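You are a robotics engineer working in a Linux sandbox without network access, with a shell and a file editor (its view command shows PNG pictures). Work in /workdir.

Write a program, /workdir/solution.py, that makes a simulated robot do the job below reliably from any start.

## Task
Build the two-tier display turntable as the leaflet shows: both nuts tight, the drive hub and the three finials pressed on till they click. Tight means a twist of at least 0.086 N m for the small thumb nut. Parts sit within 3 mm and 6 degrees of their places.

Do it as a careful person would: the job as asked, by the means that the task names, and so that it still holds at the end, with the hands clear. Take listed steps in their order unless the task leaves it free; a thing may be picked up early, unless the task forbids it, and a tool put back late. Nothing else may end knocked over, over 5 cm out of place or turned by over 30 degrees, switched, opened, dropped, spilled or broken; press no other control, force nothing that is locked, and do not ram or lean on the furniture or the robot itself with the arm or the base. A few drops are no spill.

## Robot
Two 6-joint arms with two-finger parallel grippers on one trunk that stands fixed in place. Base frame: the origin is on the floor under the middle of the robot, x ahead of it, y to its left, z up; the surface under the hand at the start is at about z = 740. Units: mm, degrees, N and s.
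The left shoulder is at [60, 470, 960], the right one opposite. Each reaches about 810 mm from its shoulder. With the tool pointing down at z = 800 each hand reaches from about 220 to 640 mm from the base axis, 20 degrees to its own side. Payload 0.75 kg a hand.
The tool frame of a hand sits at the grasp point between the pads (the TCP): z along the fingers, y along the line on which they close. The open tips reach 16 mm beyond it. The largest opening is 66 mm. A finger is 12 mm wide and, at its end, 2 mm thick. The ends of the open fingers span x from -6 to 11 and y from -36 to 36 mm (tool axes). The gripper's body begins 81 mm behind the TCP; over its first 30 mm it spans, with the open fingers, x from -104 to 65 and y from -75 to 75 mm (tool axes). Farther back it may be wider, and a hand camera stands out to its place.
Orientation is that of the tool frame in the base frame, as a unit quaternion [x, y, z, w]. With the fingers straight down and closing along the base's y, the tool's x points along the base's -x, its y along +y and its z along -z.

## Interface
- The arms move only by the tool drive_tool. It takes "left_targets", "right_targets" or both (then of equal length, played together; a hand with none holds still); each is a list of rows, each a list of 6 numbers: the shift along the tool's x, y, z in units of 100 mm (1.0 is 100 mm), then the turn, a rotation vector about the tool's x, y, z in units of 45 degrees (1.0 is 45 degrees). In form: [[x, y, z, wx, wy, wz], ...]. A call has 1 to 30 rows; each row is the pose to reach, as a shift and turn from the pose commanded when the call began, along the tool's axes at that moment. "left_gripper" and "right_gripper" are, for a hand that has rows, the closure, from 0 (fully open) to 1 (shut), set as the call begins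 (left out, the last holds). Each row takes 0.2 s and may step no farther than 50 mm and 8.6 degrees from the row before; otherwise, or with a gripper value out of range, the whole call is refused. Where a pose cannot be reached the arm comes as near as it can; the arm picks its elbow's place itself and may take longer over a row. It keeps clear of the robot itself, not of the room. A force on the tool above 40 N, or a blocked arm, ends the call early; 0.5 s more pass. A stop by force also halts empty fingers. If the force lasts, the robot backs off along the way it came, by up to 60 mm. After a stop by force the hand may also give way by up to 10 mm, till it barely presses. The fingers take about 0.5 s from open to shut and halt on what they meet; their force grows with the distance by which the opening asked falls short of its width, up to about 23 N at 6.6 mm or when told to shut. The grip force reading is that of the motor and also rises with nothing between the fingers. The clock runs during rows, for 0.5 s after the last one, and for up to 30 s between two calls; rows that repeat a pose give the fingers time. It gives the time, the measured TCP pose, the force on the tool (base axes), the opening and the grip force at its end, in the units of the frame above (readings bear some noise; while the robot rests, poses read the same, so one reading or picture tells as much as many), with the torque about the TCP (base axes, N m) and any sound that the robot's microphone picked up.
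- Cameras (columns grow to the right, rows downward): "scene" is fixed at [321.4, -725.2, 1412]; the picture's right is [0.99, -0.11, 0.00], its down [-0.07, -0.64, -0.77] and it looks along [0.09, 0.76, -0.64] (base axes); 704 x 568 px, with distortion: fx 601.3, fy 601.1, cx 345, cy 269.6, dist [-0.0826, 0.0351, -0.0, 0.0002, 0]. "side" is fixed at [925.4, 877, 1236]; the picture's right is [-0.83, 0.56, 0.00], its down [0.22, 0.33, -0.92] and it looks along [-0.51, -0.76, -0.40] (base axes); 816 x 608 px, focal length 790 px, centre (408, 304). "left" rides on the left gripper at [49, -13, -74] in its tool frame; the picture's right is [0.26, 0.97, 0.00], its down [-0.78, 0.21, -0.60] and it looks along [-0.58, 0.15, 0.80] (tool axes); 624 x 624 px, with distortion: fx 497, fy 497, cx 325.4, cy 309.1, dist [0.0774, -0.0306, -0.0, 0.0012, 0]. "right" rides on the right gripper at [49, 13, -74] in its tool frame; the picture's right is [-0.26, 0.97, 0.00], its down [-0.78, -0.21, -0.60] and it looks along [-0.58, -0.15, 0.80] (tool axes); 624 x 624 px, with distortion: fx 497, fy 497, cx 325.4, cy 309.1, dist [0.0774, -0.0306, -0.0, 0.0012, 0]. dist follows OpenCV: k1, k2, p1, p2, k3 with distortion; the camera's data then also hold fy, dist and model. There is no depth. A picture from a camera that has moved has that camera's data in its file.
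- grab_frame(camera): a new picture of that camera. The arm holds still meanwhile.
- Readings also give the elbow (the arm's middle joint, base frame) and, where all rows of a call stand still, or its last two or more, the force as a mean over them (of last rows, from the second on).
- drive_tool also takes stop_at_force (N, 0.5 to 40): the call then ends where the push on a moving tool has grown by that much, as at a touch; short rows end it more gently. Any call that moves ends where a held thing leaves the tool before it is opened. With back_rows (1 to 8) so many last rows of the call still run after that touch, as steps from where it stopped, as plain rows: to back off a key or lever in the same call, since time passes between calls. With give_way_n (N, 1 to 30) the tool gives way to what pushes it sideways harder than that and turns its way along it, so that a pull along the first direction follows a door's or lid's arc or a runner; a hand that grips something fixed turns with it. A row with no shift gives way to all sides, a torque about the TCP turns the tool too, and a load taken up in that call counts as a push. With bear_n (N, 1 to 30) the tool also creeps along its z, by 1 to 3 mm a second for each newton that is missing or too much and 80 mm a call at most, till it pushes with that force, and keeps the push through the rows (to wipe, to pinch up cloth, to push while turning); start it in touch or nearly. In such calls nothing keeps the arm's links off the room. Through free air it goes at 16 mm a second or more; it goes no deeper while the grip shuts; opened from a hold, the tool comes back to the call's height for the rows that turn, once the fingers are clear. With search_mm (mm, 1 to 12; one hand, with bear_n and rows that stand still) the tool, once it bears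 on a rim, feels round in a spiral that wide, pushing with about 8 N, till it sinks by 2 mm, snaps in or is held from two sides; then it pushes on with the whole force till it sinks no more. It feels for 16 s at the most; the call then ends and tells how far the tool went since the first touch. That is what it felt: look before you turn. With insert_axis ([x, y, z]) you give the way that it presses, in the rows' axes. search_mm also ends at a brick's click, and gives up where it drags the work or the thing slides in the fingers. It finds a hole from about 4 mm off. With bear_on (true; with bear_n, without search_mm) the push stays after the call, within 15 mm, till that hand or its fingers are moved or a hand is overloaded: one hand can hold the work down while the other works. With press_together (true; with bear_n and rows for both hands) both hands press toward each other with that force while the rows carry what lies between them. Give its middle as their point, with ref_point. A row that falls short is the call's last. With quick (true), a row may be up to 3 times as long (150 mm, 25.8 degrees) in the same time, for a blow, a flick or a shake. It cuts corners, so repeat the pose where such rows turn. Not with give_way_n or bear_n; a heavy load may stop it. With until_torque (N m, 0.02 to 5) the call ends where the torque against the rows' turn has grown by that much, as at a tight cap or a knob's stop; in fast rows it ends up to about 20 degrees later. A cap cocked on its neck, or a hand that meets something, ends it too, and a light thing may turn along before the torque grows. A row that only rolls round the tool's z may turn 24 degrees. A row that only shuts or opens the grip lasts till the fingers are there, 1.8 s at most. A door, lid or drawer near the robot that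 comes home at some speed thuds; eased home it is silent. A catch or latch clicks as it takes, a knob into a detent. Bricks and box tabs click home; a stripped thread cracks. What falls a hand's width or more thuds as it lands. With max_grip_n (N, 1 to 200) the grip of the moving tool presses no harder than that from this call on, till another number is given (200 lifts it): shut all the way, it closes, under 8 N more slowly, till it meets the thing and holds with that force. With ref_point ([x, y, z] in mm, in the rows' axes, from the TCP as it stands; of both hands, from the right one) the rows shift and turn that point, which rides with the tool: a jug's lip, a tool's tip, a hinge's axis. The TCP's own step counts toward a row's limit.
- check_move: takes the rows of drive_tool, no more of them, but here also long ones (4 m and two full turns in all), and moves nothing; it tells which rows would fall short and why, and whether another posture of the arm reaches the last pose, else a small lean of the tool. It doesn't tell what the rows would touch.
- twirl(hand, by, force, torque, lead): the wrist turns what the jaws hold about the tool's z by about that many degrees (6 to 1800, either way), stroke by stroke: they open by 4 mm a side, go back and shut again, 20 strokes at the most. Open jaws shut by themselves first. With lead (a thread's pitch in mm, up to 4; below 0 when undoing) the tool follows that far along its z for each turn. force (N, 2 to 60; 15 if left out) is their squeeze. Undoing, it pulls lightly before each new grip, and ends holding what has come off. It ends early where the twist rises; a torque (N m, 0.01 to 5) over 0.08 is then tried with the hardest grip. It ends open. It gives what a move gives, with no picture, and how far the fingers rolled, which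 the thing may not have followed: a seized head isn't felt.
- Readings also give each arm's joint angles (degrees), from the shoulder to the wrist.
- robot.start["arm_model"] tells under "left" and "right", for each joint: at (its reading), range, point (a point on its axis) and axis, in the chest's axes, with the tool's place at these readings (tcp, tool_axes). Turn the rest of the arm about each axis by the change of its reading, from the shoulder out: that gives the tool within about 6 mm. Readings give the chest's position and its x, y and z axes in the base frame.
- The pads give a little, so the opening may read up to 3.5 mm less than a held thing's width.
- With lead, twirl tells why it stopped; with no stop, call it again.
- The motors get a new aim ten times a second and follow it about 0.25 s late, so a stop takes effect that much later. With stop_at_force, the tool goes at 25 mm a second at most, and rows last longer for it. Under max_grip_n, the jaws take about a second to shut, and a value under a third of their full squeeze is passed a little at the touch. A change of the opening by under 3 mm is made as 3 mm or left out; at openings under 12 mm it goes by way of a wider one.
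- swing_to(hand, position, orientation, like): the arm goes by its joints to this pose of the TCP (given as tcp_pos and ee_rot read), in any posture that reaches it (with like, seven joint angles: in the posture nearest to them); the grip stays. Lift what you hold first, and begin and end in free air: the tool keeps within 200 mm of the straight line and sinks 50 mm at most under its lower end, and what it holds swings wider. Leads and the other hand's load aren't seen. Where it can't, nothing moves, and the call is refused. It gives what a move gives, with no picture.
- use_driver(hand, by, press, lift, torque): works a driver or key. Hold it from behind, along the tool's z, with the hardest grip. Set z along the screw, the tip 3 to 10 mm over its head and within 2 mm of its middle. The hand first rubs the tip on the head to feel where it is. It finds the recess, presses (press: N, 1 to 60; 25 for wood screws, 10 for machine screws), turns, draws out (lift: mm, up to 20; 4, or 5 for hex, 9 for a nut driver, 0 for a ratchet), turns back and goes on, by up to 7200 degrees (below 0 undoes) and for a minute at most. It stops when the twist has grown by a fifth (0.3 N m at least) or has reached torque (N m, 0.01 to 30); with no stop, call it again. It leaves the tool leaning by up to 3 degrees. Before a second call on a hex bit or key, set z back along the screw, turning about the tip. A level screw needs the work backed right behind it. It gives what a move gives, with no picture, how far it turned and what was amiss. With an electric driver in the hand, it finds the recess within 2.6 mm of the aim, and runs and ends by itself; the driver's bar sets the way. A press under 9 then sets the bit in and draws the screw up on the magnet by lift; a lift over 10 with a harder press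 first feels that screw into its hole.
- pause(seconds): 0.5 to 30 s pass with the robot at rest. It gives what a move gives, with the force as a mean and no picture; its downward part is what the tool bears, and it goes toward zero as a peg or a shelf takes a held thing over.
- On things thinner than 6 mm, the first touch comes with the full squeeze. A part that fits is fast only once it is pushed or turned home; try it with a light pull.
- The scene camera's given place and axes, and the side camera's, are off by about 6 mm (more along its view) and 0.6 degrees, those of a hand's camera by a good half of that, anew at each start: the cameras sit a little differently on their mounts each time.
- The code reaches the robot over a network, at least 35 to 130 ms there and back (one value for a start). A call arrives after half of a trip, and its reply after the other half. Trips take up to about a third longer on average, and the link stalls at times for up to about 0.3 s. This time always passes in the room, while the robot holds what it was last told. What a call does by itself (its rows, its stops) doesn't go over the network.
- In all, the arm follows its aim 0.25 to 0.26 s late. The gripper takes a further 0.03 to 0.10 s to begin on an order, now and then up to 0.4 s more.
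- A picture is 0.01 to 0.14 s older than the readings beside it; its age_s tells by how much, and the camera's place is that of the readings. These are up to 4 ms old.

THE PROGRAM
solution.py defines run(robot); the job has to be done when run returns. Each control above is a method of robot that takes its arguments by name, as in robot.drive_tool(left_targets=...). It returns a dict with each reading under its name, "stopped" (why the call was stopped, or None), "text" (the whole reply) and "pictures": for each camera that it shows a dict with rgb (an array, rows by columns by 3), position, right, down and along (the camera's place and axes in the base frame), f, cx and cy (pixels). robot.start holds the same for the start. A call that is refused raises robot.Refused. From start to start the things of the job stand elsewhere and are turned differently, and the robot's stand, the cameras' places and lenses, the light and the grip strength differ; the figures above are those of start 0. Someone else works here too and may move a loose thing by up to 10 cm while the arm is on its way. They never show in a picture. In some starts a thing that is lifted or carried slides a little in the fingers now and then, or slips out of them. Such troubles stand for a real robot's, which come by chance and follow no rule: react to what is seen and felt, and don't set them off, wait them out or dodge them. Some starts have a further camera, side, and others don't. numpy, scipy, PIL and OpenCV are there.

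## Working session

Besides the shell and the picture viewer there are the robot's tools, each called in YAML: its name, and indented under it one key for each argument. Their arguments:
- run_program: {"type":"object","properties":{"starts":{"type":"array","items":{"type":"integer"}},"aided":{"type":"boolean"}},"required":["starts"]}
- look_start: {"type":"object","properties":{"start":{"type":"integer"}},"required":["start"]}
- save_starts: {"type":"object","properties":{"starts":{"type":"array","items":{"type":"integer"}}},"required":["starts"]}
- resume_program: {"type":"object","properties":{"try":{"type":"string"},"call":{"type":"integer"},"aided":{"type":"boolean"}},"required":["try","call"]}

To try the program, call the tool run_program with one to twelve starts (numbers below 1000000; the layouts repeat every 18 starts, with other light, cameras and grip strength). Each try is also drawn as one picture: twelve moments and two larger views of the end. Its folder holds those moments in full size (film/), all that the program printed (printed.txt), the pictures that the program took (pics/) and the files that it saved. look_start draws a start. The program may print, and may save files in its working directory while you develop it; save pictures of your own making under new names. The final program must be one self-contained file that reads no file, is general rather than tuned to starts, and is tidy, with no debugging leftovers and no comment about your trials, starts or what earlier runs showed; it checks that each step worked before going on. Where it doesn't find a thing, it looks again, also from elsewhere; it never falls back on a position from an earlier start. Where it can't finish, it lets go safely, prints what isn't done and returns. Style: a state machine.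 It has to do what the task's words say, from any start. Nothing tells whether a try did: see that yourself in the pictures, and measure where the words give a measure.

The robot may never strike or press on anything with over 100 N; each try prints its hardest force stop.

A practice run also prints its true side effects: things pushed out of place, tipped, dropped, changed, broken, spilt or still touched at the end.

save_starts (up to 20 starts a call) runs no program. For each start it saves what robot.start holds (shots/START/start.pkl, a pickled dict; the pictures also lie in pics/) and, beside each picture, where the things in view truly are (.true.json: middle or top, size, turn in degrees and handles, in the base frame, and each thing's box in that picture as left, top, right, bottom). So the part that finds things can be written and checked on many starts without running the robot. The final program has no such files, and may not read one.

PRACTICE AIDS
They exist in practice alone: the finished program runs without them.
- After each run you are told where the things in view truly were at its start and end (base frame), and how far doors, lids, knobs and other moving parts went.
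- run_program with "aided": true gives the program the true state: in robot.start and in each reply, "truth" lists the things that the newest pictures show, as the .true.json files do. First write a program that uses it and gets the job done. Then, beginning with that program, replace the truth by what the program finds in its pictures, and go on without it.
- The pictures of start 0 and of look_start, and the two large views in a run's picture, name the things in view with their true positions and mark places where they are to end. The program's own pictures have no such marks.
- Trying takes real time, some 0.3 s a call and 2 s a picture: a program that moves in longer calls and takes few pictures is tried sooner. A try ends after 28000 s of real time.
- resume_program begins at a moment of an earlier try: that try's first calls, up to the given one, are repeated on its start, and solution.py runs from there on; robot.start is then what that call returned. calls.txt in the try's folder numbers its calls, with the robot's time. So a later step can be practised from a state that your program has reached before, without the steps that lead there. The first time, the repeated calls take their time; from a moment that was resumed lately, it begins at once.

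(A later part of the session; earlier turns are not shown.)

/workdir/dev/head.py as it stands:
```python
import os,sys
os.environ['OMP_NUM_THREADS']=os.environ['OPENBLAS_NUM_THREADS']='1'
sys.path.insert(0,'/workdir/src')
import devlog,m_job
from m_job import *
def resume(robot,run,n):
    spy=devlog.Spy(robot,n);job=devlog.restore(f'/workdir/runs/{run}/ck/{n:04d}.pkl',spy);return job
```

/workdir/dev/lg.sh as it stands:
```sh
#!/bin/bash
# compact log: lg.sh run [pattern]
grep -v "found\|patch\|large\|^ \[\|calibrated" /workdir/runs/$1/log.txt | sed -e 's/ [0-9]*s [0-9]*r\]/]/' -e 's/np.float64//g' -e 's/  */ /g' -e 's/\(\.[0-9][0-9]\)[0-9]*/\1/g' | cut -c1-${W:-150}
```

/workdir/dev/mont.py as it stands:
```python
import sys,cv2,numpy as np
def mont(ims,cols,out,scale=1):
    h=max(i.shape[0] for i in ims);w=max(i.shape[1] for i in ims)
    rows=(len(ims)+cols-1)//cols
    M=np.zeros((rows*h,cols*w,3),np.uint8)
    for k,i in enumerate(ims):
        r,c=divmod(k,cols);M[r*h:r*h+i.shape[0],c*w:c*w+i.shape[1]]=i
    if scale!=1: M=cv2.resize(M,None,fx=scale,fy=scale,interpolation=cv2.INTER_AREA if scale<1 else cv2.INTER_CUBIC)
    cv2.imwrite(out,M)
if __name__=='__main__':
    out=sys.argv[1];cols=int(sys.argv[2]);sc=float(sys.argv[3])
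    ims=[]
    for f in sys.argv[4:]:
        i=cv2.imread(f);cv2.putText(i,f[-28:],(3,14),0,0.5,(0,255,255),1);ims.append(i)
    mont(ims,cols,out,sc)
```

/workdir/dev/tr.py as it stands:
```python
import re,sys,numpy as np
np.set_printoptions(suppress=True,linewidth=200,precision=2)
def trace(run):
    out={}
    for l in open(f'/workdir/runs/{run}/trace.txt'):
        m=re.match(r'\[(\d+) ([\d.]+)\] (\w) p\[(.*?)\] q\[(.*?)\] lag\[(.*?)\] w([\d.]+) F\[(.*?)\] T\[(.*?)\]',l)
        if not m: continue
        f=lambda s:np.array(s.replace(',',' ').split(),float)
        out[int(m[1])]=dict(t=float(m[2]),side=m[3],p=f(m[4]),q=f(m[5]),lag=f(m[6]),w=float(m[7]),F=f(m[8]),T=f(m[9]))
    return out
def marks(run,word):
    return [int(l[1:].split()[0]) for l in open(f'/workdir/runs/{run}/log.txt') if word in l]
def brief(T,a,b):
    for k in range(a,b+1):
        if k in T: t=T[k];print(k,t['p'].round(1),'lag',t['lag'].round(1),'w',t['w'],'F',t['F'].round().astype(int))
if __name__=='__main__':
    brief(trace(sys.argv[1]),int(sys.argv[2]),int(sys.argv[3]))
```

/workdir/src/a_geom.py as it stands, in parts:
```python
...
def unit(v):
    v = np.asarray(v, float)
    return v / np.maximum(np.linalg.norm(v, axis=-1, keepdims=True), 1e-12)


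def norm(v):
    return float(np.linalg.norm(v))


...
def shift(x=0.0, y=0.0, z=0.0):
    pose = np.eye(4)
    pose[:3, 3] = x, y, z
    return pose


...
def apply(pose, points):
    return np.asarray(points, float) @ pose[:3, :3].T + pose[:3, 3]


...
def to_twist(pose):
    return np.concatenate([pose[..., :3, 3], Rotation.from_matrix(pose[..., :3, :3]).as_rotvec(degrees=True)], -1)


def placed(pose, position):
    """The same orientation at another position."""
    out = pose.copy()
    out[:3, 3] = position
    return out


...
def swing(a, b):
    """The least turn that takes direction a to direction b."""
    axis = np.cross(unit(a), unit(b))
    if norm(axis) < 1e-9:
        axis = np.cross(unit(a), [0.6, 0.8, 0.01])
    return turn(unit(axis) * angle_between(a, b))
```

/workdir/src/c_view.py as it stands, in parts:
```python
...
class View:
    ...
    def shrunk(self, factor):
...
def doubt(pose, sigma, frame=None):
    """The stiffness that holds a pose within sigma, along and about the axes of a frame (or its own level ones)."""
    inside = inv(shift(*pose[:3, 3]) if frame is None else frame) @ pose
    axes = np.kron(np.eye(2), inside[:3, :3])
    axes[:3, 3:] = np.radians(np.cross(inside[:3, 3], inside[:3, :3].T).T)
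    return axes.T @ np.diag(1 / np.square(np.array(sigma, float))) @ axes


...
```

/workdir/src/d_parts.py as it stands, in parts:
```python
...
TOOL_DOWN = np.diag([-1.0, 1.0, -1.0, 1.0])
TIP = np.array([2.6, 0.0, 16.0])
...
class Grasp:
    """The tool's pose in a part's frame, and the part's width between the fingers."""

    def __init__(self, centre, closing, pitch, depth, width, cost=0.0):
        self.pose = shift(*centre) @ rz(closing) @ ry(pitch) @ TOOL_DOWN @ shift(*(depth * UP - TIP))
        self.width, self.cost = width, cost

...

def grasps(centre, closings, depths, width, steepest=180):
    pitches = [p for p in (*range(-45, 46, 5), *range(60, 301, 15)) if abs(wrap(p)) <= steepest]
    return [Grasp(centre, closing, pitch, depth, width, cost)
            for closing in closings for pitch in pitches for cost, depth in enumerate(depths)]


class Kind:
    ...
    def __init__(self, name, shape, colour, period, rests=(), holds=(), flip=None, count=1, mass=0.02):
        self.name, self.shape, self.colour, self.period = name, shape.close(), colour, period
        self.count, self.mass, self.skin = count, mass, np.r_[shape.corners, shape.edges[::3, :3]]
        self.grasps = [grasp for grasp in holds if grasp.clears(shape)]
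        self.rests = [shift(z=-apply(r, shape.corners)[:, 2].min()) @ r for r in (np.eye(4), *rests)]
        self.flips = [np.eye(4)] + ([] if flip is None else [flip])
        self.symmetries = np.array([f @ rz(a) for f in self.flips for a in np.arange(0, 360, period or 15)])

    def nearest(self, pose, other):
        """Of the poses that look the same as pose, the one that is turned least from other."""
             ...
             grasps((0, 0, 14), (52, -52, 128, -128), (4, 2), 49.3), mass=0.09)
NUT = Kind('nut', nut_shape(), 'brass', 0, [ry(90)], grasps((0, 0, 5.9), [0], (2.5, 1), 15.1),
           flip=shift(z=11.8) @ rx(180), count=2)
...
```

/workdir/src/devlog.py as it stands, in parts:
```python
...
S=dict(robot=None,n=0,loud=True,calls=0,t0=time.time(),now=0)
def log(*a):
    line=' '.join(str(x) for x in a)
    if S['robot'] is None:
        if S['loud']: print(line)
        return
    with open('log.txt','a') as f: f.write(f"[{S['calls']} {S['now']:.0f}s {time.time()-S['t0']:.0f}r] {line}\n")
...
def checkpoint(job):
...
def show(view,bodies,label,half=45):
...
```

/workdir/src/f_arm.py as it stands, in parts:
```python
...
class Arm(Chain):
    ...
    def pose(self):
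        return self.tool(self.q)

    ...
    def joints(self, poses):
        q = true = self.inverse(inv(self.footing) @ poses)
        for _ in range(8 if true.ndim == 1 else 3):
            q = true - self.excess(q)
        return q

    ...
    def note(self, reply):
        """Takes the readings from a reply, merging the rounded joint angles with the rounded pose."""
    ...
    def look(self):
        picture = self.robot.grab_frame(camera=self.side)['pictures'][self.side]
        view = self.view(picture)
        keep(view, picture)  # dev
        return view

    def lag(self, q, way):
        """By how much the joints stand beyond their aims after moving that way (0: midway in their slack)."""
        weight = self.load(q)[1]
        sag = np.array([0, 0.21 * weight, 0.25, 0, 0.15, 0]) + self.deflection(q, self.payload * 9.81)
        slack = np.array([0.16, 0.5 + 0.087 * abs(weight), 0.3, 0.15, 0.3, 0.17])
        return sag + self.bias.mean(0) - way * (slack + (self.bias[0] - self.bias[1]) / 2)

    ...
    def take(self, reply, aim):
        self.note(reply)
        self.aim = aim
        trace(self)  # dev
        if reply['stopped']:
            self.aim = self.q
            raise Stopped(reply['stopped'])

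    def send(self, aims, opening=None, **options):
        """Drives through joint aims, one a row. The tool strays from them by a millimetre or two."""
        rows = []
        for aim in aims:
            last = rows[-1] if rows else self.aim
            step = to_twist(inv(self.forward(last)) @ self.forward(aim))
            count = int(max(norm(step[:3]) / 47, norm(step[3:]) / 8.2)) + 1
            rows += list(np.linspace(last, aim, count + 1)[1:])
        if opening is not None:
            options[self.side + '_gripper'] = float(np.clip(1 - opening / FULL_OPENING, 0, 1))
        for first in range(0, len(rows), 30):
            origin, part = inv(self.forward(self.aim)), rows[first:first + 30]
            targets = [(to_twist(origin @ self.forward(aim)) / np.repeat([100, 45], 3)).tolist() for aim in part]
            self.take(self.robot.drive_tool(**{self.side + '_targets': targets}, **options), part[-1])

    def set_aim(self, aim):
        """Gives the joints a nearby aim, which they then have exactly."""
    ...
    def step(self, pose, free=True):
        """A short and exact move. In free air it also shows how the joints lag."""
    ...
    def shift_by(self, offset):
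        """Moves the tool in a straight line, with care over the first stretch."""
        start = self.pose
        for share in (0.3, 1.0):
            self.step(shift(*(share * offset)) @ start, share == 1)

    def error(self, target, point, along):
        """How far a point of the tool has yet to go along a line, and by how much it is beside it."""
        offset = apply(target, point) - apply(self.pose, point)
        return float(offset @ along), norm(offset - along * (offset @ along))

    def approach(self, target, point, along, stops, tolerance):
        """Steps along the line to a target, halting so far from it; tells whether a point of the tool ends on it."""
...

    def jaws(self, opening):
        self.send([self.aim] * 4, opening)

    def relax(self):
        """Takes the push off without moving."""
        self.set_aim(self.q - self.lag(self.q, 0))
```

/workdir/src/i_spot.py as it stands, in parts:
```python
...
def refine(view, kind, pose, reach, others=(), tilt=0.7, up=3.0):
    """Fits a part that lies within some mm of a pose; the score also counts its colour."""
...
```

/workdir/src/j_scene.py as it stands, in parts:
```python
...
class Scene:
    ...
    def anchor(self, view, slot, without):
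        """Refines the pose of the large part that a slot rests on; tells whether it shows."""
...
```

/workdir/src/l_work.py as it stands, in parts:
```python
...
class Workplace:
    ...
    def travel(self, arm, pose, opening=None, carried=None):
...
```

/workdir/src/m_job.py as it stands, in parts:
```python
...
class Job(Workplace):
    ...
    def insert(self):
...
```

```bash
cd /workdir && ls runs/019_start8/ck runs/019_start5/ck | tr '\n' ' ' && python - <<'E'
import re
s=open('src/d_parts.py').read()
s=s.replace('''    def __init__(self, centre, closing, pitch, depth, width, cost=0.0):
        self.pose = shift(*centre) @ rz(closing) @ ry(pitch) @ TOOL_DOWN @ shift(*(depth * UP - TIP))
''','''    def __init__(self, centre, closing, pitch, depth, width, cost, tip):
        self.pose = shift(*centre) @ rz(closing) @ ry(pitch) @ TOOL_DOWN @ shift(*(depth * UP - tip))
''')
s=s.replace('''def grasps(centre, closings, depths, width, steepest=180):''','''def grasps(centre, closings, depths, width, steepest=180, tip=TIP):''')
s=s.replace('Grasp(centre, closing, pitch, depth, width, cost)\n','Grasp(centre, closing, pitch, depth, width, cost, tip)\n')
s=s.replace("grasps((0, 0, 5.9), [0], (2.5, 1), 15.1),","grasps((0, 0, 5.9), [0], (2.5, 1), 15.1, tip=TIP * [0.3, 1, 1]),")
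open('src/d_parts.py','w').write(s)
E
cat > solution.py <<'E'
import sys;sys.path.insert(0,'/workdir/dev')
from head import *
def run(robot):
    job=resume(robot,'019_start8',86);job.skip=[];R=devlog.S['robot']
    state=job.choose
    while state!=job.insert: state=state()
    move,arm,thing=job.move,job.move.arm,job.move.thing
    target, point = move.goal @ inv(move.held), move.held[:3, 3]
    log('held at',point)
    arm.approach(target, point, -UP, move.slot.entry + np.array([9, 5, 2]), 0.7)
    for h in (8.5,6,3):
        arm.step(shift(z=h) @ target, False)
        log('down',h, np.round(arm.error(target, point, -UP), 2))
    show(arm.look(), [(thing.kind.shape, arm.pose @ move.held), move.slot.parent.body], 'in')
    arm.relax()
    checkpoint(job)
    for k in range(3):
        r=R.twirl(hand=arm.side,by=720,force=15,torque=0.12,lead=0.7)
        arm.note(r);trace(arm)
        log('twirled',np.round(arm.error(target, point, -UP), 2),arm.q,arm.width)
        v=arm.look();job.scene.anchor(v,move.slot,thing)
        thing.pose=move.slot.pose@shift(z=arm.error(target, point, -UP)[0])
        fit=refine(v,NUT,thing.pose,3,[],1,6);log('nut',fit.score,to_twist(inv(move.slot.pose)@NUT.nearest(fit.pose,move.slot.pose)))
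        show(v,[(NUT.shape,fit.pose),move.slot.parent.body],'tw')
E
```

```text
runs/019_start5/ck: 0064.pkl 0089.pkl 0119.pkl 0144.pkl 0173.pkl 0198.pkl 0222.pkl 0247.pkl 0274.pkl  runs/019_start8/ck: 0062.pkl 0087.pkl 0114.pkl 0139.pkl 0165.pkl 0193.pkl 0218.pkl 0243.pkl 0267.pkl 0291.pkl 
```

```bash
cd /workdir && sed -i "s/,86)/,87)/" solution.py && sed -n 86,89p runs/019_start8/calls.txt
```

```text
86 141.2 s swing_to
87 141.2 s grab_frame
88 145.7 s drive_tool
89 145.7 s grab_frame
```

resume_program:
  try: "019_start8"
  call: 87

```text
start 8: the program ran to its end; ended at 278 s after 33 calls; force stops 0; side effects: sp nut0 is still touched; picture: runs/020_start8/film.png
truly, at the start (base frame, mm): green gear motor middle [590.0, 114.0, 767.0], turned -90.0 degrees; roller bracket middle [619.0, 384.0, 766.0], turned 107.0 degrees; orange roller middle [365.0, 135.0, 762.0], turned -170.0 degrees; roller bracket middle [364.0, 335.0, 766.0], turned 81.0 degrees; orange roller middle [365.0, 77.0, 762.0], turned -170.0 degrees; roller bracket middle [372.0, 516.0, 766.0], turned -170.0 degrees; orange roller middle [365.0, 19.0, 762.0], turned -170.0 degrees; roller bracket middle [352.0, 573.0, 766.0], turned -54.0 degrees; orange roller middle [365.0, -39.0, 762.0], turned -170.0 degrees; black platter middle [499.0, 676.0, 765.0], turned 98.0 degrees; pillar middle [505.0, 140.0, 788.0], turned -90.0 degrees; pillar middle [505.0, 90.0, 788.0], turned -90.0 degrees; pillar middle [505.0, 40.0, 788.0], turned -90.0 degrees; white upper tier middle [595.0, -20.0, 771.0], turned -90.0 degrees; small thumb nut middle [297.0, 305.0, 755.0], turned -16.0 degrees; small thumb nut middle [366.0, 178.0, 755.0], turned -127.0 degrees
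truly, at the end (base frame, mm): green gear motor middle [489.0, 266.0, 779.0], turned -90.0 degrees; roller bracket middle [619.0, 384.0, 766.0], turned 107.0 degrees; orange roller middle [365.0, 135.0, 762.0], turned 10.0 degrees; roller bracket middle [364.0, 335.0, 766.0], turned 81.0 degrees; orange roller middle [365.0, 77.0, 762.0], turned 21.0 degrees; roller bracket middle [372.0, 516.0, 766.0], turned -170.0 degrees; orange roller middle [365.0, 19.0, 762.0], turned 84.0 degrees; roller bracket middle [352.0, 573.0, 766.0], turned -54.0 degrees; orange roller middle [365.0, -39.0, 762.0], turned 84.0 degrees; black platter middle [499.0, 676.0, 765.0], turned 98.0 degrees; pillar middle [505.0, 140.0, 788.0], turned -90.0 degrees; pillar middle [505.0, 90.0, 788.0], turned -90.0 degrees; pillar middle [505.0, 40.0, 788.0], turned -90.0 degrees; white upper tier middle [595.0, -20.0, 771.0], turned -90.0 degrees; small thumb nut middle [518.0, 277.0, 791.0], turned 163.0 degrees; small thumb nut middle [366.0, 178.0, 755.0], turned -127.0 degrees
```

```bash
cd /workdir && W=330 dev/lg.sh 020_start8 | tail -32; python dev/tr.py 020_start8 108 122; python dev/mont.py /tmp/m.jpg 4 0.5 runs/020_start8/dbg/*_in.jpg runs/020_start8/dbg/*_tw.jpg
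```

```text
[87] plan nut [293. 312. 753.] left to [515. 286. 778.] True costs 0.0 0.3 tilt 0
[89] relocate nut 0.59 118 [-0.14 -0.09 0.12 -0.37 0.06 0. ]
[90] step 32.0 [32.03 0.93]
[91] step 13.4 [13.35 0.94]
[93] grip at [-0.13 0.27]
[94] gripped 14.2 15.1
[97] lifted 14.2 [ 0.6 -0.07 29.87]
[99] held 0.7 [-2.06 -0.04 0.77 0. 2.73 0.01]
[99] anchor base 0.75 248 [-0.21 -0.04 0.27 0.08 0.08 0.01]
[99] held at [ 0.64 -0.03 19.76]
[101] step 19.7 [20.76 0.96]
[103] step 15.7 [16.06 1.1 ]
[104] step 12.7 [13.36 1.06]
[105] again [12.57 0.92]
[106] again [13.64 0.77]
[108] again [14.16 0.33]
[110] down 8.5 [9. 0.67]
[111] down 6 [6.21 0.28]
[112] down 3 [3.77 0.79]
[115] REPLY twirl the force on the tool changed by as much as was asked; the commanded pose is now the measured one ['stopped: the force on the tool changed by as much as was asked; the commanded pose is now the measured one', 'fingers rolled: 185.0', 'strokes: 3']
[115] twirled [-8.67 3.45] [ 23.7 38.89 84.45 -2.08 53.93 -121.29] 65.3
[116] anchor base 0.75 370 [-0.01 -0.3 0.37 -0.03 0.04 -0.04]
[116] nut 0.09 [ -2.18 -4.96 -10.46 0.15 0.27 -0. ]
[117] REPLY twirl the force on the tool changed by as much as was asked; the commanded pose is now the measured one ['stopped: the force on the tool changed by as much as was asked; the commanded pose is now the measured one', 'fingers rolled: 55.0', 'strokes: 2']
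[117] twirled [-9.44 3.08] [ 24.08 39.85 82.77 -3.41 55.75 -172.6 ] 64.7
[118] anchor base 0.76 512 [-1.12 0.86 0.49 -0.07 0.03 0.02]
[118] nut 0.08 [-2.15 0.35 -7.61 0.27 0.02 0. ]
[119] REPLY twirl the jaws are shut, and hold nothing ['fingers rolled: 0.0', 'strokes: 0', 'stopped: the jaws are shut, and hold nothing']
[119] twirled [-8.7 3.79] [ 24.73 39.78 82.73 -3.09 55.84 -172.59] 23.8
[120] anchor base 0.77 259 [-1.39 1. 0.19 -0.03 -0.04 0.05]
[120] nut 0.12 [ 0.73 -0.19 -6.1 0.05 -0.21 -0. ]
108 [514.9 286.7 812. ] lag [-0.   2.8 -0.3 -0.   0.4 -0.2] w 14.2 F [13 -6 -4]
109 [514.6 286.9 811.1] lag [ 0.   0.8  0.1 -0.2 -0.   0.1] w 14.2 F [ 6 -3  1]
110 [514.1 286.5 806.8] lag [-0.   0.2 -0.  -0.3  0.2  0.4] w 14.2 F [ 3 -1  4]
111 [515.  286.6 804. ] lag [ 0.2  0.4  0.6 -0.2  0.2  0.4] w 14.2 F [-10   4   3]
112 [515.5 286.4 801.6] lag [-0.1  0.3  0.3 -0.2  0.2  0.1] w 13.9 F [-4  2  6]
114 [515.5 286.4 801.6] lag [ 0.   1.6  0.1 -0.   0.1 -0. ] w 13.9 F [ 4 -1  1]
115 [512.5 289.1 789.1] lag [   0.     3.     0.2   -0.4   -0.  -132.6] w 65.3 F [-2  1 -2]
117 [514.2 289.1 788.3] lag [   0.4    4.    -1.5   -1.8    1.8 -184. ] w 64.7 F [-2  0 -3]
119 [511.8 283.1 789.1] lag [   1.     3.9   -1.6   -1.5    1.9 -183.9] w 23.8 F [-1 -3 -3]
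```

View /tmp/m.jpg

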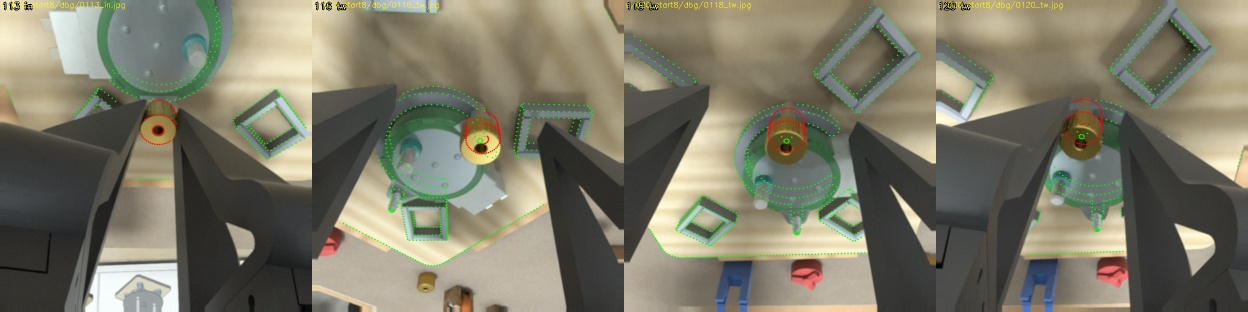

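```bash
cd /workdir && tail -8 runs/020_start8/calls.txt | tr '\n' ';'; ls runs/020_start8/ck; cat > solution.py <<'E'
import sys;sys.path.insert(0,'/workdir/dev')
from head import *
def roll(arm,to,opening,wait=4,**options):
    aim=arm.aim.copy();by=(to-aim[5])*arm.sign;aim[5]=to
    rows=[[0,0,0,0,0,float(a)/45] for a in np.r_[np.zeros(wait),np.linspace(0,by,int(abs(by)/23)+2)[1:],by]]
    arm.take(arm.robot.drive_tool(**{arm.side+'_targets':rows,arm.side+'_gripper':float(1-opening/66)},**options),aim)
def run(robot):
    job=resume(robot,'020_start8',114);R=devlog.S['robot']
    move,arm,thing=job.move,job.move.arm,job.move.thing
    def measure(h):
        v=arm.look();job.scene.anchor(v,move.slot,thing)
        slot=move.slot.pose;st=doubt(slot,[0.4,0.4,6,0.5,0.5,1])
        fits=[v.shrunk(0.6).fit(NUT.shape,slot@shift(z=z),st,(3,2,1.3)) for z in (h-1.5,h,h+1.5)]
        fit=max(fits,key=lambda f:f.score);tw=to_twist(inv(slot)@NUT.nearest(fit.pose,slot))
        log('nut',round(fit.score,2),tw);show(v,[(NUT.shape,fit.pose),move.slot.parent.body],'tw')
        return tw[2]
    h=measure(5)
    for k in range(14):
        roll(arm,-150*arm.sign,23,3)
        tool=arm.pose;tool=swing(tool[:3,2],-UP)@placed(tool,[0,0,0]);tool=placed(tool,apply(move.slot.pose,[0,0,h+3.4+16]))
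        axis=16*UP
        log(' open',np.round(arm.error(tool,axis,-UP),2),arm.q[5].round(1))
        for i in range(3):
            e=arm.error(tool,axis,-UP)
            if abs(e[0])<1 and e[1]<1: break
            arm.step(tool);log(' fix',np.round(arm.error(tool,axis,-UP),2))
        roll(arm,150*arm.sign,0,4,max_grip_n=12)
        log(' shut',np.round(arm.error(tool,axis,-UP),2),'lag6',(arm.q-arm.aim)[5].round(2),arm.reply[arm.side+'_wrist_torque'],arm.width,arm.reply[arm.side+'_grip_force'])
        h=measure(h-0.5)
E
```

```text
113 165.4 s grab_frame;114 166.2 s swing_to;115 217.5 s twirl;116 217.6 s grab_frame;117 268.6 s twirl;118 268.6 s grab_frame;119 278.0 s twirl;120 278.0 s grab_frame;0087.pkl
0114.pkl
```

resume_program:
  try: "020_start8"
  call: 114

```text
start 8: the program crashed; ended at 277 s after 43 calls; force stops 0; side effects: none; picture: runs/021_start8/film.png
truly, at the start (base frame, mm): green gear motor middle [590.0, 114.0, 767.0], turned -90.0 degrees; roller bracket middle [619.0, 384.0, 766.0], turned 107.0 degrees; orange roller middle [365.0, 135.0, 762.0], turned -170.0 degrees; roller bracket middle [364.0, 335.0, 766.0], turned 81.0 degrees; orange roller middle [365.0, 77.0, 762.0], turned -170.0 degrees; roller bracket middle [372.0, 516.0, 766.0], turned -170.0 degrees; orange roller middle [365.0, 19.0, 762.0], turned -170.0 degrees; roller bracket middle [352.0, 573.0, 766.0], turned -54.0 degrees; orange roller middle [365.0, -39.0, 762.0], turned -170.0 degrees; black platter middle [499.0, 676.0, 765.0], turned 98.0 degrees; pillar middle [505.0, 140.0, 788.0], turned -90.0 degrees; pillar middle [505.0, 90.0, 788.0], turned -90.0 degrees; pillar middle [505.0, 40.0, 788.0], turned -90.0 degrees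; white upper tier middle [595.0, -20.0, 771.0], turned -90.0 degrees; small thumb nut middle [297.0, 305.0, 755.0], turned -16.0 degrees; small thumb nut middle [366.0, 178.0, 755.0], turned -127.0 degrees
truly, at the end (base frame, mm): green gear motor middle [494.0, 263.0, 779.0], turned -90.0 degrees; roller bracket middle [622.0, 383.0, 766.0], turned 108.0 degrees; orange roller middle [368.0, 134.0, 762.0], turned -95.0 degrees; roller bracket middle [367.0, 334.0, 766.0], turned 81.0 degrees; orange roller middle [368.0, 76.0, 762.0], turned -95.0 degrees; roller bracket middle [375.0, 515.0, 766.0], turned -170.0 degrees; orange roller middle [368.0, 18.0, 762.0], turned -95.0 degrees; roller bracket middle [355.0, 572.0, 766.0], turned -54.0 degrees; orange roller middle [368.0, -40.0, 762.0], turned -94.0 degrees; black platter middle [502.0, 675.0, 765.0], turned 98.0 degrees; pillar middle [508.0, 139.0, 788.0], turned -90.0 degrees; pillar middle [508.0, 89.0, 788.0], turned -90.0 degrees; pillar middle [508.0, 39.0, 788.0], turned -90.0 degrees; white upper tier middle [598.0, -21.0, 771.0], turned -90.0 degrees; small thumb nut middle [522.0, 274.0, 787.0], turned 0.0 degrees; small thumb nut middle [369.0, 177.0, 755.0], turned -127.0 degrees
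Traceback (most recent call last):
  File "solution.py", line 27, in run
    roll(arm,150*arm.sign,0,4,max_grip_n=12)
    ~~~~^^^^^^^^^^^^^^^^^^^^^^^^^^^^^^^^^^^^
  File "solution.py", line 6, in roll
    arm.take(arm.robot.drive_tool(**{arm.side+'_targets':rows,arm.side+'_gripper':float(1-opening/66)},**options),aim)
    ~~~~~~~~^^^^^^^^^^^^^^^^^^^^^^^^^^^^^^^^^^^^^^^^^^^^^^^^^^^^^^^^^^^^^^^^^^^^^^^^^^^^^^^^^^^^^^^^^^^^^^^^^^^^^^^^^^
  File "/workdir/src/f_arm.py", line 109, in take
    raise Stopped(reply['stopped'])
f_arm.Stopped: stopped in row 14 (left hand): the held thing left the tool; the commanded pose is now the measured one
```

```bash
cd /workdir && W=130 dev/lg.sh 021_start8 | grep -v anchor | sed -e 's/^\[[0-9]*\]//' | tr '\n' ' ' | sed -e 's/ open /\nopen /g'; echo;  python dev/mont.py /tmp/m.jpg 5 0.45 runs/021_start8/dbg/*_tw.jpg
```

```text
 nut 0.85 [0.21 0.01 4.66 0.08 0.15 0. ] 
open [-0.72 0.91] 149.5  shut [-0.71 0.81] lag6 0.63 [0.01, 0.31, 0.07] 14.2 10.5  nut 0.77 [ 0. 0.05 3.97 -0.05 0.15 -0. ] 
open [-0.05 2.17] 149.4  fix [-0.03 0.47]  shut [-0.97 0.32] lag6 0.13 [-0.05, -0.25, 0.01] 14.2 9.5  nut 0.8 [-0.02 0.07 3.34 -0.13 0.27 0. ] 
open [-0.28 1.99] 149.6  fix [1.73 1. ]  fix [0.63 1.35]  fix [-0.68 0.61]  shut [-1.31 0.15] lag6 0.31 [0.05, 0.15, 0.06] 14.2 10.8  nut 0.77 [-0.1 0.04 2.66 -0.04 0.14 -0. ] 
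open [-0.54 0.34] 149.9  shut [-0.83 0.84] lag6 0.34 [0.05, 0.23, 0.08] 14.2 11.0  nut 0.79 [-0.08 0.07 2.16 -0.09 0.18 0. ] 
open [-0.45 0.26] 149.4  shut [-1. 0.43] lag6 0.32 [-0.03, 0.16, 0.07] 14.5 10.2  nut 0.77 [-0.09 0.05 1.58 -0.08 0.12 -0. ] 
open [-1.01 0.58] 149.8  fix [0.18 0.17]  shut [0.09 0.42] lag6 0.11 [0.16, 0.09, 0.04] 14.9 9.9  nut 0.76 [-0.02 0.04 1.1 -0.09 0.14 -0. ] 
open [0.94 1.75] 149.8  fix [-0.66 0.94]  shut [-0.99 0.22] lag6 0.19 [-0.09, -0.29, 0.0] 14.2 11.2  nut 0.77 [-0.09 0.04 0.39 -0.09 0.08 0. ] 
open [0.64 0.93] 149.6  shut [0.28 0.73] lag6 0.41 [0.12, 0.17, 0.14] 14.2 9.6  nut 0.72 [-0.07 0.02 0.24 -0.04 0.05 -0. ] 
open [0.21 0.84] 149.8  shut [0.4 0.52] lag6 0.5 [0.11, 0.08, 0.08] 14.2 10.3  nut 0.72 [-0.08 0.03 0.21 -0.06 0.07 -0. ] 
open [0.7 0.68] 149.4  shut [0.69 0.38] lag6 0.53 [0.08, 0.02, 0.1] 14.2 9.8  nut 0.73 [-0.1 0.01 0.16 -0.02 0.09 0. ] 
open [0.98 0.84] 149.5  REPLY drive_tool stopped in row 14 (left hand): the held thing left the tool; the commanded pose is now the measured one ['s 
```

View /tmp/m.jpg

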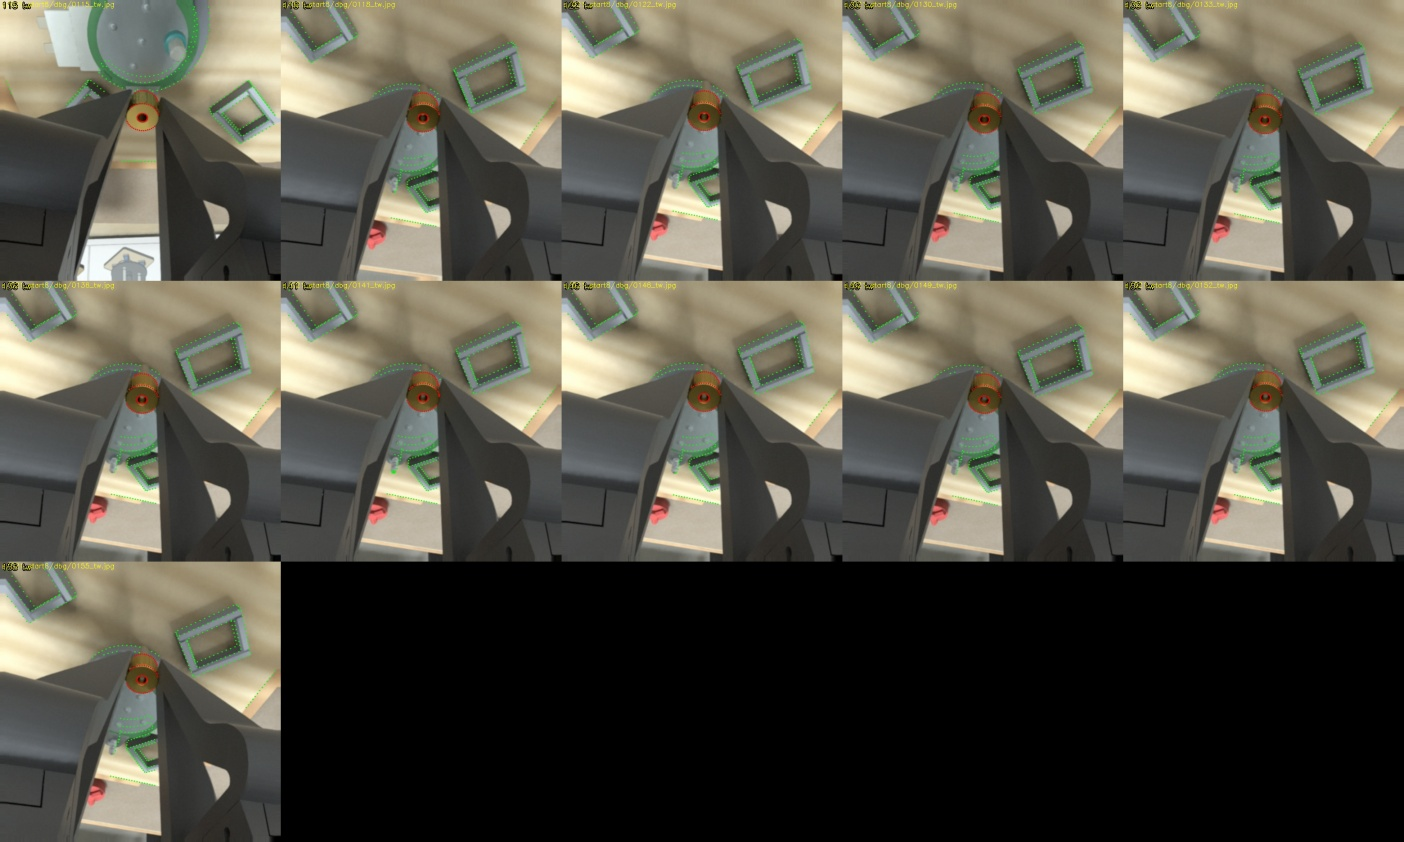

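```bash
cd /workdir && python - <<'E'
s=open('src/f_arm.py').read()
s=s.replace("count = int(max(norm(step[:3]) / 47, norm(step[3:]) / 8.2)) + 1","count = int(max(norm(step[:3]) / 47, norm(step[3:]) / 8.2, abs(aim[5] - last[5]) / 8.2)) + 1")
s=s.replace('''    def jaws(self, opening):''','''    def roll(self, angle):
        """Turns the last joint alone to an angle, counted clockwise about the tool's z."""
        self.set_aim(np.r_[(self.q - self.lag(self.q, 0))[:5], angle * self.sign])

    def twist(self, angle, torque):
        """Turns the last joint slowly by an angle; tells whether the torque against it reached that much."""
        try:
            self.send([self.aim + [0, 0, 0, 0, 0, angle * self.sign]], until_torque=torque)
        except Stopped as stop:
            self.relax()
            return 'torque' in str(stop)
        return False

    def jaws(self, opening):''')
open('src/f_arm.py','w').write(s)
E
cat > solution.py <<'E'
import sys;sys.path.insert(0,'/workdir/dev')
from head import *
def run(robot):
    job=resume(robot,'020_start8',114);R=devlog.S['robot']
    def measure(h):
        v=arm.look();job.scene.anchor(v,move.slot,thing)
        slot=move.slot.pose;st=doubt(slot,[0.4,0.4,6,0.5,0.5,1])
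        fits=[v.shrunk(0.6).fit(NUT.shape,slot@shift(z=z),st,(3,2,1.3)) for z in (h-1.5,h,h+1.5)]
        fit=max(fits,key=lambda f:f.score);tw=to_twist(inv(slot)@NUT.nearest(fit.pose,slot))
        log('nut',round(fit.score,2),tw[2].round(2),to_twist(inv(job.scene.things[0].slot.pose)@job.scene.things[0].pose)[:2]);show(v,[(NUT.shape,fit.pose),move.slot.parent.body],'tw')
        thing.pose=fit.pose
        return tw[2]
    def state(n): log(' ',n,'lag6',(arm.q-arm.aim)[5].round(2),arm.reply[arm.side+'_wrist_torque'],arm.width)
    for tilt in (0,15):
        move,arm,thing=job.move,job.move.arm,job.move.thing
        h=measure(5);tight=0
        for k in range(14):
            arm.jaws(24);arm.roll(-150)
            centre=apply(move.slot.pose,[0,0,h+5.9]);out=unit((centre-arm.shoulder)*[1,1,0])
            tool=arm.pose;tool=swing(tool[:3,2],-UP+out*np.tan(np.radians(tilt)))@placed(tool,[0,0,0]);P=np.array([0.8,0,13.5]);tool=placed(tool,centre)@shift(*-P)
            log(' open',np.round(arm.error(tool,P,-UP),1))
            for i in range(3):
                e=arm.error(tool,P,-UP)
                if abs(e[0])<1 and e[1]<0.8 and (k or i): break
                arm.step(tool);log(' fix',np.round(arm.error(tool,P,-UP),1))
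            arm.jaws(0)
            try:
                if h>0.9 or tight>=2:
                    arm.roll(150 if not tight else -30);state('roll');tight+=tight>0
                else:
                    arm.relax();ok=arm.twist(200,0.115);state(f'twist {ok} {arm.q[5]:.0f}');tight+=1
            except Stopped: arm.relax()
            h=measure(h-0.5)
            if tight>=4: break
        arm.payload=0;arm.relax();arm.jaws(26);arm.shift_by(-arm.pose[:3,2]*HOVER);thing.slot=move.slot;job.skip=[]
        st=job.choose
        while st!=job.insert: st=st()
        if tilt: break
        move,arm,thing=job.move,job.move.arm,job.move.thing
        target, point = move.goal @ inv(move.held), move.held[:3, 3]
        arm.approach(target, point, -UP, move.slot.entry + np.array([9, 5, 2]), 0.7)
        for h in (8.5,5): arm.step(shift(z=h) @ target, False)
        arm.relax()
    checkpoint(job)
E
```

```text
(no output)
```

resume_program:
  try: "020_start8"
  call: 114

```text
start 8: the program crashed; ended at 492 s after 189 calls; force stops 0; side effects: none; picture: runs/022_start8/film.png
truly, at the start (base frame, mm): green gear motor middle [590.0, 114.0, 767.0], turned -90.0 degrees; roller bracket middle [619.0, 384.0, 766.0], turned 107.0 degrees; orange roller middle [365.0, 135.0, 762.0], turned -170.0 degrees; roller bracket middle [364.0, 335.0, 766.0], turned 81.0 degrees; orange roller middle [365.0, 77.0, 762.0], turned -170.0 degrees; roller bracket middle [372.0, 516.0, 766.0], turned -170.0 degrees; orange roller middle [365.0, 19.0, 762.0], turned -170.0 degrees; roller bracket middle [352.0, 573.0, 766.0], turned -54.0 degrees; orange roller middle [365.0, -39.0, 762.0], turned -170.0 degrees; black platter middle [499.0, 676.0, 765.0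], turned 98.0 degrees; pillar middle [505.0, 140.0, 788.0], turned -90.0 degrees; pillar middle [505.0, 90.0, 788.0], turned -90.0 degrees; pillar middle [505.0, 40.0, 788.0], turned -90.0 degrees; white upper tier middle [595.0, -20.0, 771.0], turned -90.0 degrees; small thumb nut middle [297.0, 305.0, 755.0], turned -16.0 degrees; small thumb nut middle [366.0, 178.0, 755.0], turned -127.0 degrees
truly, at the end (base frame, mm): green gear motor middle [490.0, 265.0, 779.0], turned -90.0 degrees; roller bracket middle [619.0, 384.0, 766.0], turned 107.0 degrees; orange roller middle [365.0, 135.0, 762.0], turned -115.0 degrees; roller bracket middle [364.0, 335.0, 766.0], turned 81.0 degrees; orange roller middle [365.0, 77.0, 762.0], turned -115.0 degrees; roller bracket middle [372.0, 516.0, 766.0], turned -170.0 degrees; orange roller middle [365.0, 19.0, 762.0], turned -115.0 degrees; roller bracket middle [352.0, 573.0, 766.0], turned -54.0 degrees; orange roller middle [365.0, -39.0, 762.0], turned -115.0 degrees; black platter middle [499.0, 676.0, 765.0], turned 98.0 degrees; pillar middle [505.0, 140.0, 788.0], turned -90.0 degrees; pillar middle [505.0, 90.0, 788.0], turned -90.0 degrees; pillar middle [505.0, 40.0, 788.0], turned -90.0 degrees; white upper tier middle [595.0, -20.0, 771.0], turned -90.0 degrees; small thumb nut middle [518.0, 276.0, 787.0], turned -9.0 degrees; small thumb nut middle [461.0, 276.0, 787.0], turned -97.0 degrees
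Traceback (most recent call last):
  File "solution.py", line 37, in run
    while st!=job.insert: st=st()
                             ~~^^
TypeError: 'NoneType' object is not callable
```

```bash
cd /workdir && W=125 dev/lg.sh 022_start8 | grep -v "anchor\|step\|again" | sed -e 's/^\[[0-9]*\]//' -e 's/the commanded.*//' | tr '\n' ' ' | sed -e 's/ open /\nopen /g' | cut -c1-330; sed -n '150,160p' runs/022_start8/calls.txt | tr '\n' ';'
```

```text
 nut 0.85 4.68 [ 0.27 -0.1 ] 
open [-0.6 1.4]  fix [-0.3 0.6]  roll lag6 0.6 [0.26, 0.3, -0.01] 13.9  nut 0.77 3.88 [-0.27 0.47] 
open [-1.3 0.3]  fix [0.6 0.5]  roll lag6 0.31 [0.18, 0.28, 0.03] 13.9  nut 0.84 4.71 [ 0.48 -0.58] 
open [-0.7 1.3]  fix [0.1 0.5]  roll lag6 0.43 [0.21, 0.29, -0.02] 13.9  nut 0.76 2.78 [-0.49 0.03] 
open [4. 1.4]  fix [-0.5 0.7]  roll lag6 0.29 [0.22, 0.24, -0.02] 13.9  nut 0.82 2.16 [-0.35 0.62] 
open [-2.1 1.1]  fix [0. 0.7]  roll lag6 0.41 [0.13, 0.35, 0.05] 14.2  nut 0.78 1.57 [-0.63 0.57] 
open [0.6 0.2]  roll lag6 0.7 [0.16, 0.21, 0.02] 13.9  nut 0.76 0.89 [-0.32 0.31] 
open [-0.4 0.7]  twist False -50 lag6 0.29 [-0.04, -0.14, 0.0] 14.2  nut 0.75 0.95 [-0.35 0.36] 
open [-0.9 0.8]  fix [0.4 0.4]  roll lag6 0.21 [0.09, 0.1, 0.05] 13.9  nut 0.75 0.74 [-0.89 0.5 ] 
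open [1.7 1.5]  fix [0.6 1.3]  fix [-0.2 0.6]  roll lag6 0.61 [-0.02, -0.29, 0.09] 14.2  nut 0.75 0.61 [-0.32 0.19] 
open [0.4 0.3]  roll lag6 0.58 [-0.1, -0.26, 0.13] 14.2  nut 0.74 0.59 [-0.34 0.21]  plan nut [364. 186. 753.] left to [457. 286. 778.] True costs 0.0 0.2 tilt 0  relocate nut 0.63 117 [ 0.32 0.28 0.18 0.38 0.21 -0. ]  grip at [-1.34 2.04]  gripped 14.2 15.1  lifted 14.2 [ 0.84 -0.49 30.47]  held 0.76 [-1.67 -0.31 0.35 0.1 1.72 
open [-1.3 1.1]  fix [0.5 0.6]  roll lag6 -0.08 [0.04, -0.06, -0.07] 13.9  nut 0.66 5.23 [-0.55 0.19] 
open [1.5 0.9]  fix [-0.3 0.4]  roll lag6 0.61 [0.12, 0.21, 0.1] 14.5  nut 0.66 3.65 [-0.77 0.34] 
open [1.6 1.4]  fix [-0.6 0.8]  fix [-0.8 0.4]  roll lag6 0.52 [0.28, 0.23, -0.04] 14.5  nut 0.6 3.36 [-0.2 0.08] 
open [0.5 0.6]  roll lag6 0.21 [0.14, 0.0, -0.02] 14.5  nut 0.64 2.45 [-0.49 0.09] 
open [2.2 1.5]  fix [0.5 0.8]  roll lag6 0.51 [0.52, 0.25, 0.01] 14.5  nut 0.6 3.47 [-0.6 0.48] 
open [-2.4 1.6]  fix [0.5 0.1]  roll lag6 0.61 [0.03, 0.09, 0.01] 14.2  nut 0.64 2.72 [-0.65 0.32] 
open [3.9 1.3]  fix [0.3 0.6]  roll lag6 -0.0 [-0.03, -0.1, 0.03] 14.9  nut 0.63 0.04 [-0.38 0.51] 
open [2.5 1.2]  fix [-0.7 0.6]  twist False -48 lag6 1.31 [-0.25, 0.16, 0.05] 15.5  nut 0.68 0.9 [-0.67 0.24] 
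open [-0.8 1.9]  fix [0.7 1. ]  fix [-0.5 1.1]  fix [-0.5 0.8]  roll lag6 0.63 [0.44, 0.35, 0.14] 14.9  nut 0.81 0.46 [-0.61 0.6 ] 
open [0.6 1.6]  fix [1.1 0.5]  fix [-0.6 0.3]  roll lag6 1.1 [0.39, 0.31, 0.16] 14.9  nut 0.81 0.45 [-0.92 0.28] 
open [1.4 2.8]  fix [0.3 0.4]  roll lag6 0.9 [0.34, 0.31, 0.15] 14.5  nut 0.8 0.5 [-0.32 0.29] 
150 238.4 s swing_to;151 239.9 s drive_tool;152 244.5 s swing_to;153 244.6 s grab_frame;154 246.0 s drive_tool;155 250.6 s swing_to;156 252.3 s drive_tool;157 253.0 s swing_to;158 261.4 s drive_tool;159 261.4 s grab_frame;160 263.1 s drive_tool;
```

```bash
cd /workdir && W=125 dev/lg.sh 022_start8 | tail -4; ls runs/022_start8/ck; grep found runs/019_start8/log.txt | grep "hub\|finial\|platter" | cut -c1-100; cat > solution.py <<'E'
import sys;sys.path.insert(0,'/workdir/dev')
from head import *
import glob
def run(robot):
    n=int(sorted(glob.glob('/workdir/runs/022_start8/ck/*'))[-1][-8:-4])
    job=resume(robot,'022_start8',n);R=devlog.S['robot']
    arm=job.arms[0];nut=max(job.scene.all(NUT),key=lambda t:t.pose[0,3])
    centre=apply(nut.slot.pose,[0,0,5.9]);P=np.array([1.5,0,13.5])
    tool=placed(TOOL_DOWN,centre)@shift(*-P);q=arm.joints(tool);tool=tool@shift(*P)@rz(-q[5]*arm.sign-60)@shift(*-P)
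    job.travel(arm,shift(z=40)@tool,26);job.scene.anchor(arm.look(),nut.slot,nut)
    tool=shift(*(apply(nut.slot.pose,[0,0,5.9])-centre))@tool
    arm.approach(tool,P,-UP,(25,12),1)
    for th in (0.04,0.06,0.08,0.1,0.12,0.14,0.17,0.2,0.25,0.4):
        for i in range(4):
            arm.step(tool);e=arm.error(tool,P,-UP)
            if abs(e[0])<1 and e[1]<0.7: break
        arm.jaws(0);arm.relax();q0=arm.q[5];t0=arm.reply['left_wrist_torque']
        ok=arm.twist(80,th)
        log('twist',th,ok,round(arm.q[5]-q0,1),'lag',(arm.q-arm.aim)[5].round(2),t0,arm.reply['left_wrist_torque'],arm.width,arm.reply['left_grip_force'],np.round(arm.error(tool,P,-UP),1))
        arm.jaws(24);arm.roll(-60)
E
```

```text
[290] fix [0.3 0.4]
[292] roll lag6 0.9 [0.34, 0.31, 0.15] 14.5
[293] anchor base 0.76 227 [-0.32 0.29 0.21 0.04 0.08 -0.32]
[293] nut 0.8 0.5 [-0.32 0.29]
0183.pkl
0297.pkl
[62 95s 97r] found platter [490. 687. 761.] [ 0. -0. 69.]
[62 95s 101r] found hub [353. 283. 749.] [150.  99.  -0.]
[62 95s 105r] found finial [667. 125. 756.] [-0. -0.  5.]
[62 95s 106r] found finial [ 362. -111.  758.] [-0.  0.  1.]
[62 95s 106r] found finial [299.  15. 758.] [-0.  0.  2.]
```

resume_program:
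  try: "022_start8"
  call: 297

```text
start 8: the program ran to its end; ended at 603 s after 91 calls; force stops 0; side effects: none; picture: runs/023_start8/film.png
truly, at the start (base frame, mm): green gear motor middle [590.0, 114.0, 767.0], turned -90.0 degrees; roller bracket middle [619.0, 384.0, 766.0], turned 107.0 degrees; orange roller middle [365.0, 135.0, 762.0], turned -170.0 degrees; roller bracket middle [364.0, 335.0, 766.0], turned 81.0 degrees; orange roller middle [365.0, 77.0, 762.0], turned -170.0 degrees; roller bracket middle [372.0, 516.0, 766.0], turned -170.0 degrees; orange roller middle [365.0, 19.0, 762.0], turned -170.0 degrees; roller bracket middle [352.0, 573.0, 766.0], turned -54.0 degrees; orange roller middle [365.0, -39.0, 762.0], turned -170.0 degrees; black platter middle [499.0, 676.0, 765.0], turned 98.0 degrees; pillar middle [505.0, 140.0, 788.0], turned -90.0 degrees; pillar middle [505.0, 90.0, 788.0], turned -90.0 degrees; pillar middle [505.0, 40.0, 788.0], turned -90.0 degrees; white upper tier middle [595.0, -20.0, 771.0], turned -90.0 degrees; small thumb nut middle [297.0, 305.0, 755.0], turned -16.0 degrees; small thumb nut middle [366.0, 178.0, 755.0], turned -127.0 degrees
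truly, at the end (base frame, mm): green gear motor middle [489.0, 265.0, 779.0], turned -91.0 degrees; roller bracket middle [619.0, 384.0, 766.0], turned 107.0 degrees; orange roller middle [364.0, 135.0, 762.0], turned -128.0 degrees; roller bracket middle [364.0, 335.0, 766.0], turned 81.0 degrees; orange roller middle [364.0, 77.0, 762.0], turned -153.0 degrees; roller bracket middle [372.0, 516.0, 766.0], turned -170.0 degrees; orange roller middle [364.0, 19.0, 762.0], turned -140.0 degrees; roller bracket middle [352.0, 573.0, 766.0], turned -54.0 degrees; orange roller middle [364.0, -39.0, 762.0], turned -139.0 degrees; black platter middle [499.0, 676.0, 765.0], turned 98.0 degrees; pillar middle [504.0, 140.0, 788.0], turned -90.0 degrees; pillar middle [504.0, 90.0, 788.0], turned -90.0 degrees; pillar middle [504.0, 40.0, 788.0], turned -90.0 degrees; white upper tier middle [595.0, -20.0, 771.0], turned -90.0 degrees; small thumb nut middle [518.0, 276.0, 787.0], turned -10.0 degrees; small thumb nut middle [460.0, 276.0, 787.0], turned -97.0 degrees
```

```bash
cd /workdir && W=170 dev/lg.sh 023_start8 | grep -v "anchor\|step\|again" | sed -e 's/^\[[0-9]*\]//' -e 's/the commanded.*//' 
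```

```text
 REPLY drive_tool stopped in row 3 (left hand): the torque grew by the amount asked; 
 twist 0.04 True -8.0 lag 0.41 [-0.01, 0.1, 0.0] [-0.08, -0.19, 0.12] 13.9 28.0 [-2. 0.6]
 REPLY drive_tool stopped in row 3 (left hand): the torque grew by the amount asked; 
 twist 0.06 True -9.6 lag 0.1 [-0.1, -0.18, 0.0] [-0.13, -0.04, -0.01] 13.9 27.8 [1. 0.5]
 REPLY drive_tool stopped in row 3 (left hand): the torque grew by the amount asked; 
 twist 0.08 True -12.4 lag 0.17 [0.05, 0.23, 0.0] [-0.1, -0.22, 0.09] 13.9 27.8 [-1.2 2.2]
 REPLY drive_tool stopped in row 3 (left hand): the torque grew by the amount asked; 
 twist 0.1 True -11.4 lag 0.18 [0.02, 0.16, 0.01] [0.08, 0.02, 0.05] 13.9 28.1 [-0.5 0.4]
 REPLY drive_tool stopped in row 8 (left hand): the torque grew by the amount asked; 
 twist 0.12 True -54.3 lag 0.03 [-0.09, -0.01, 0.01] [-0.12, 0.0, 0.07] 14.2 28.3 [1. 1.3]
 REPLY drive_tool stopped in row 8 (left hand): the torque grew by the amount asked; 
 twist 0.14 True -46.5 lag 0.2 [-0.2, -0.17, -0.01] [0.01, -0.02, 0.01] 13.9 28.6 [0.9 0.7]
 twist 0.17 False -79.4 lag 0.57 [-0.02, 0.12, 0.01] [0.0, -0.14, 0.12] 13.9 28.6 [0.2 1. ]
 twist 0.2 False -79.3 lag 0.71 [-0.17, -0.21, 0.03] [-0.08, -0.24, 0.15] 13.9 28.0 [0.2 1.5]
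 twist 0.25 False -79.0 lag 1.05 [0.04, 0.16, -0.02] [-0.15, -0.02, 0.21] 13.9 27.9 [0.4 1. ]
 twist 0.4 False -79.3 lag 0.67 [-0.01, 0.17, -0.02] [-0.09, -0.27, 0.1] 13.9 28.0 [-0.7 1.1]
```

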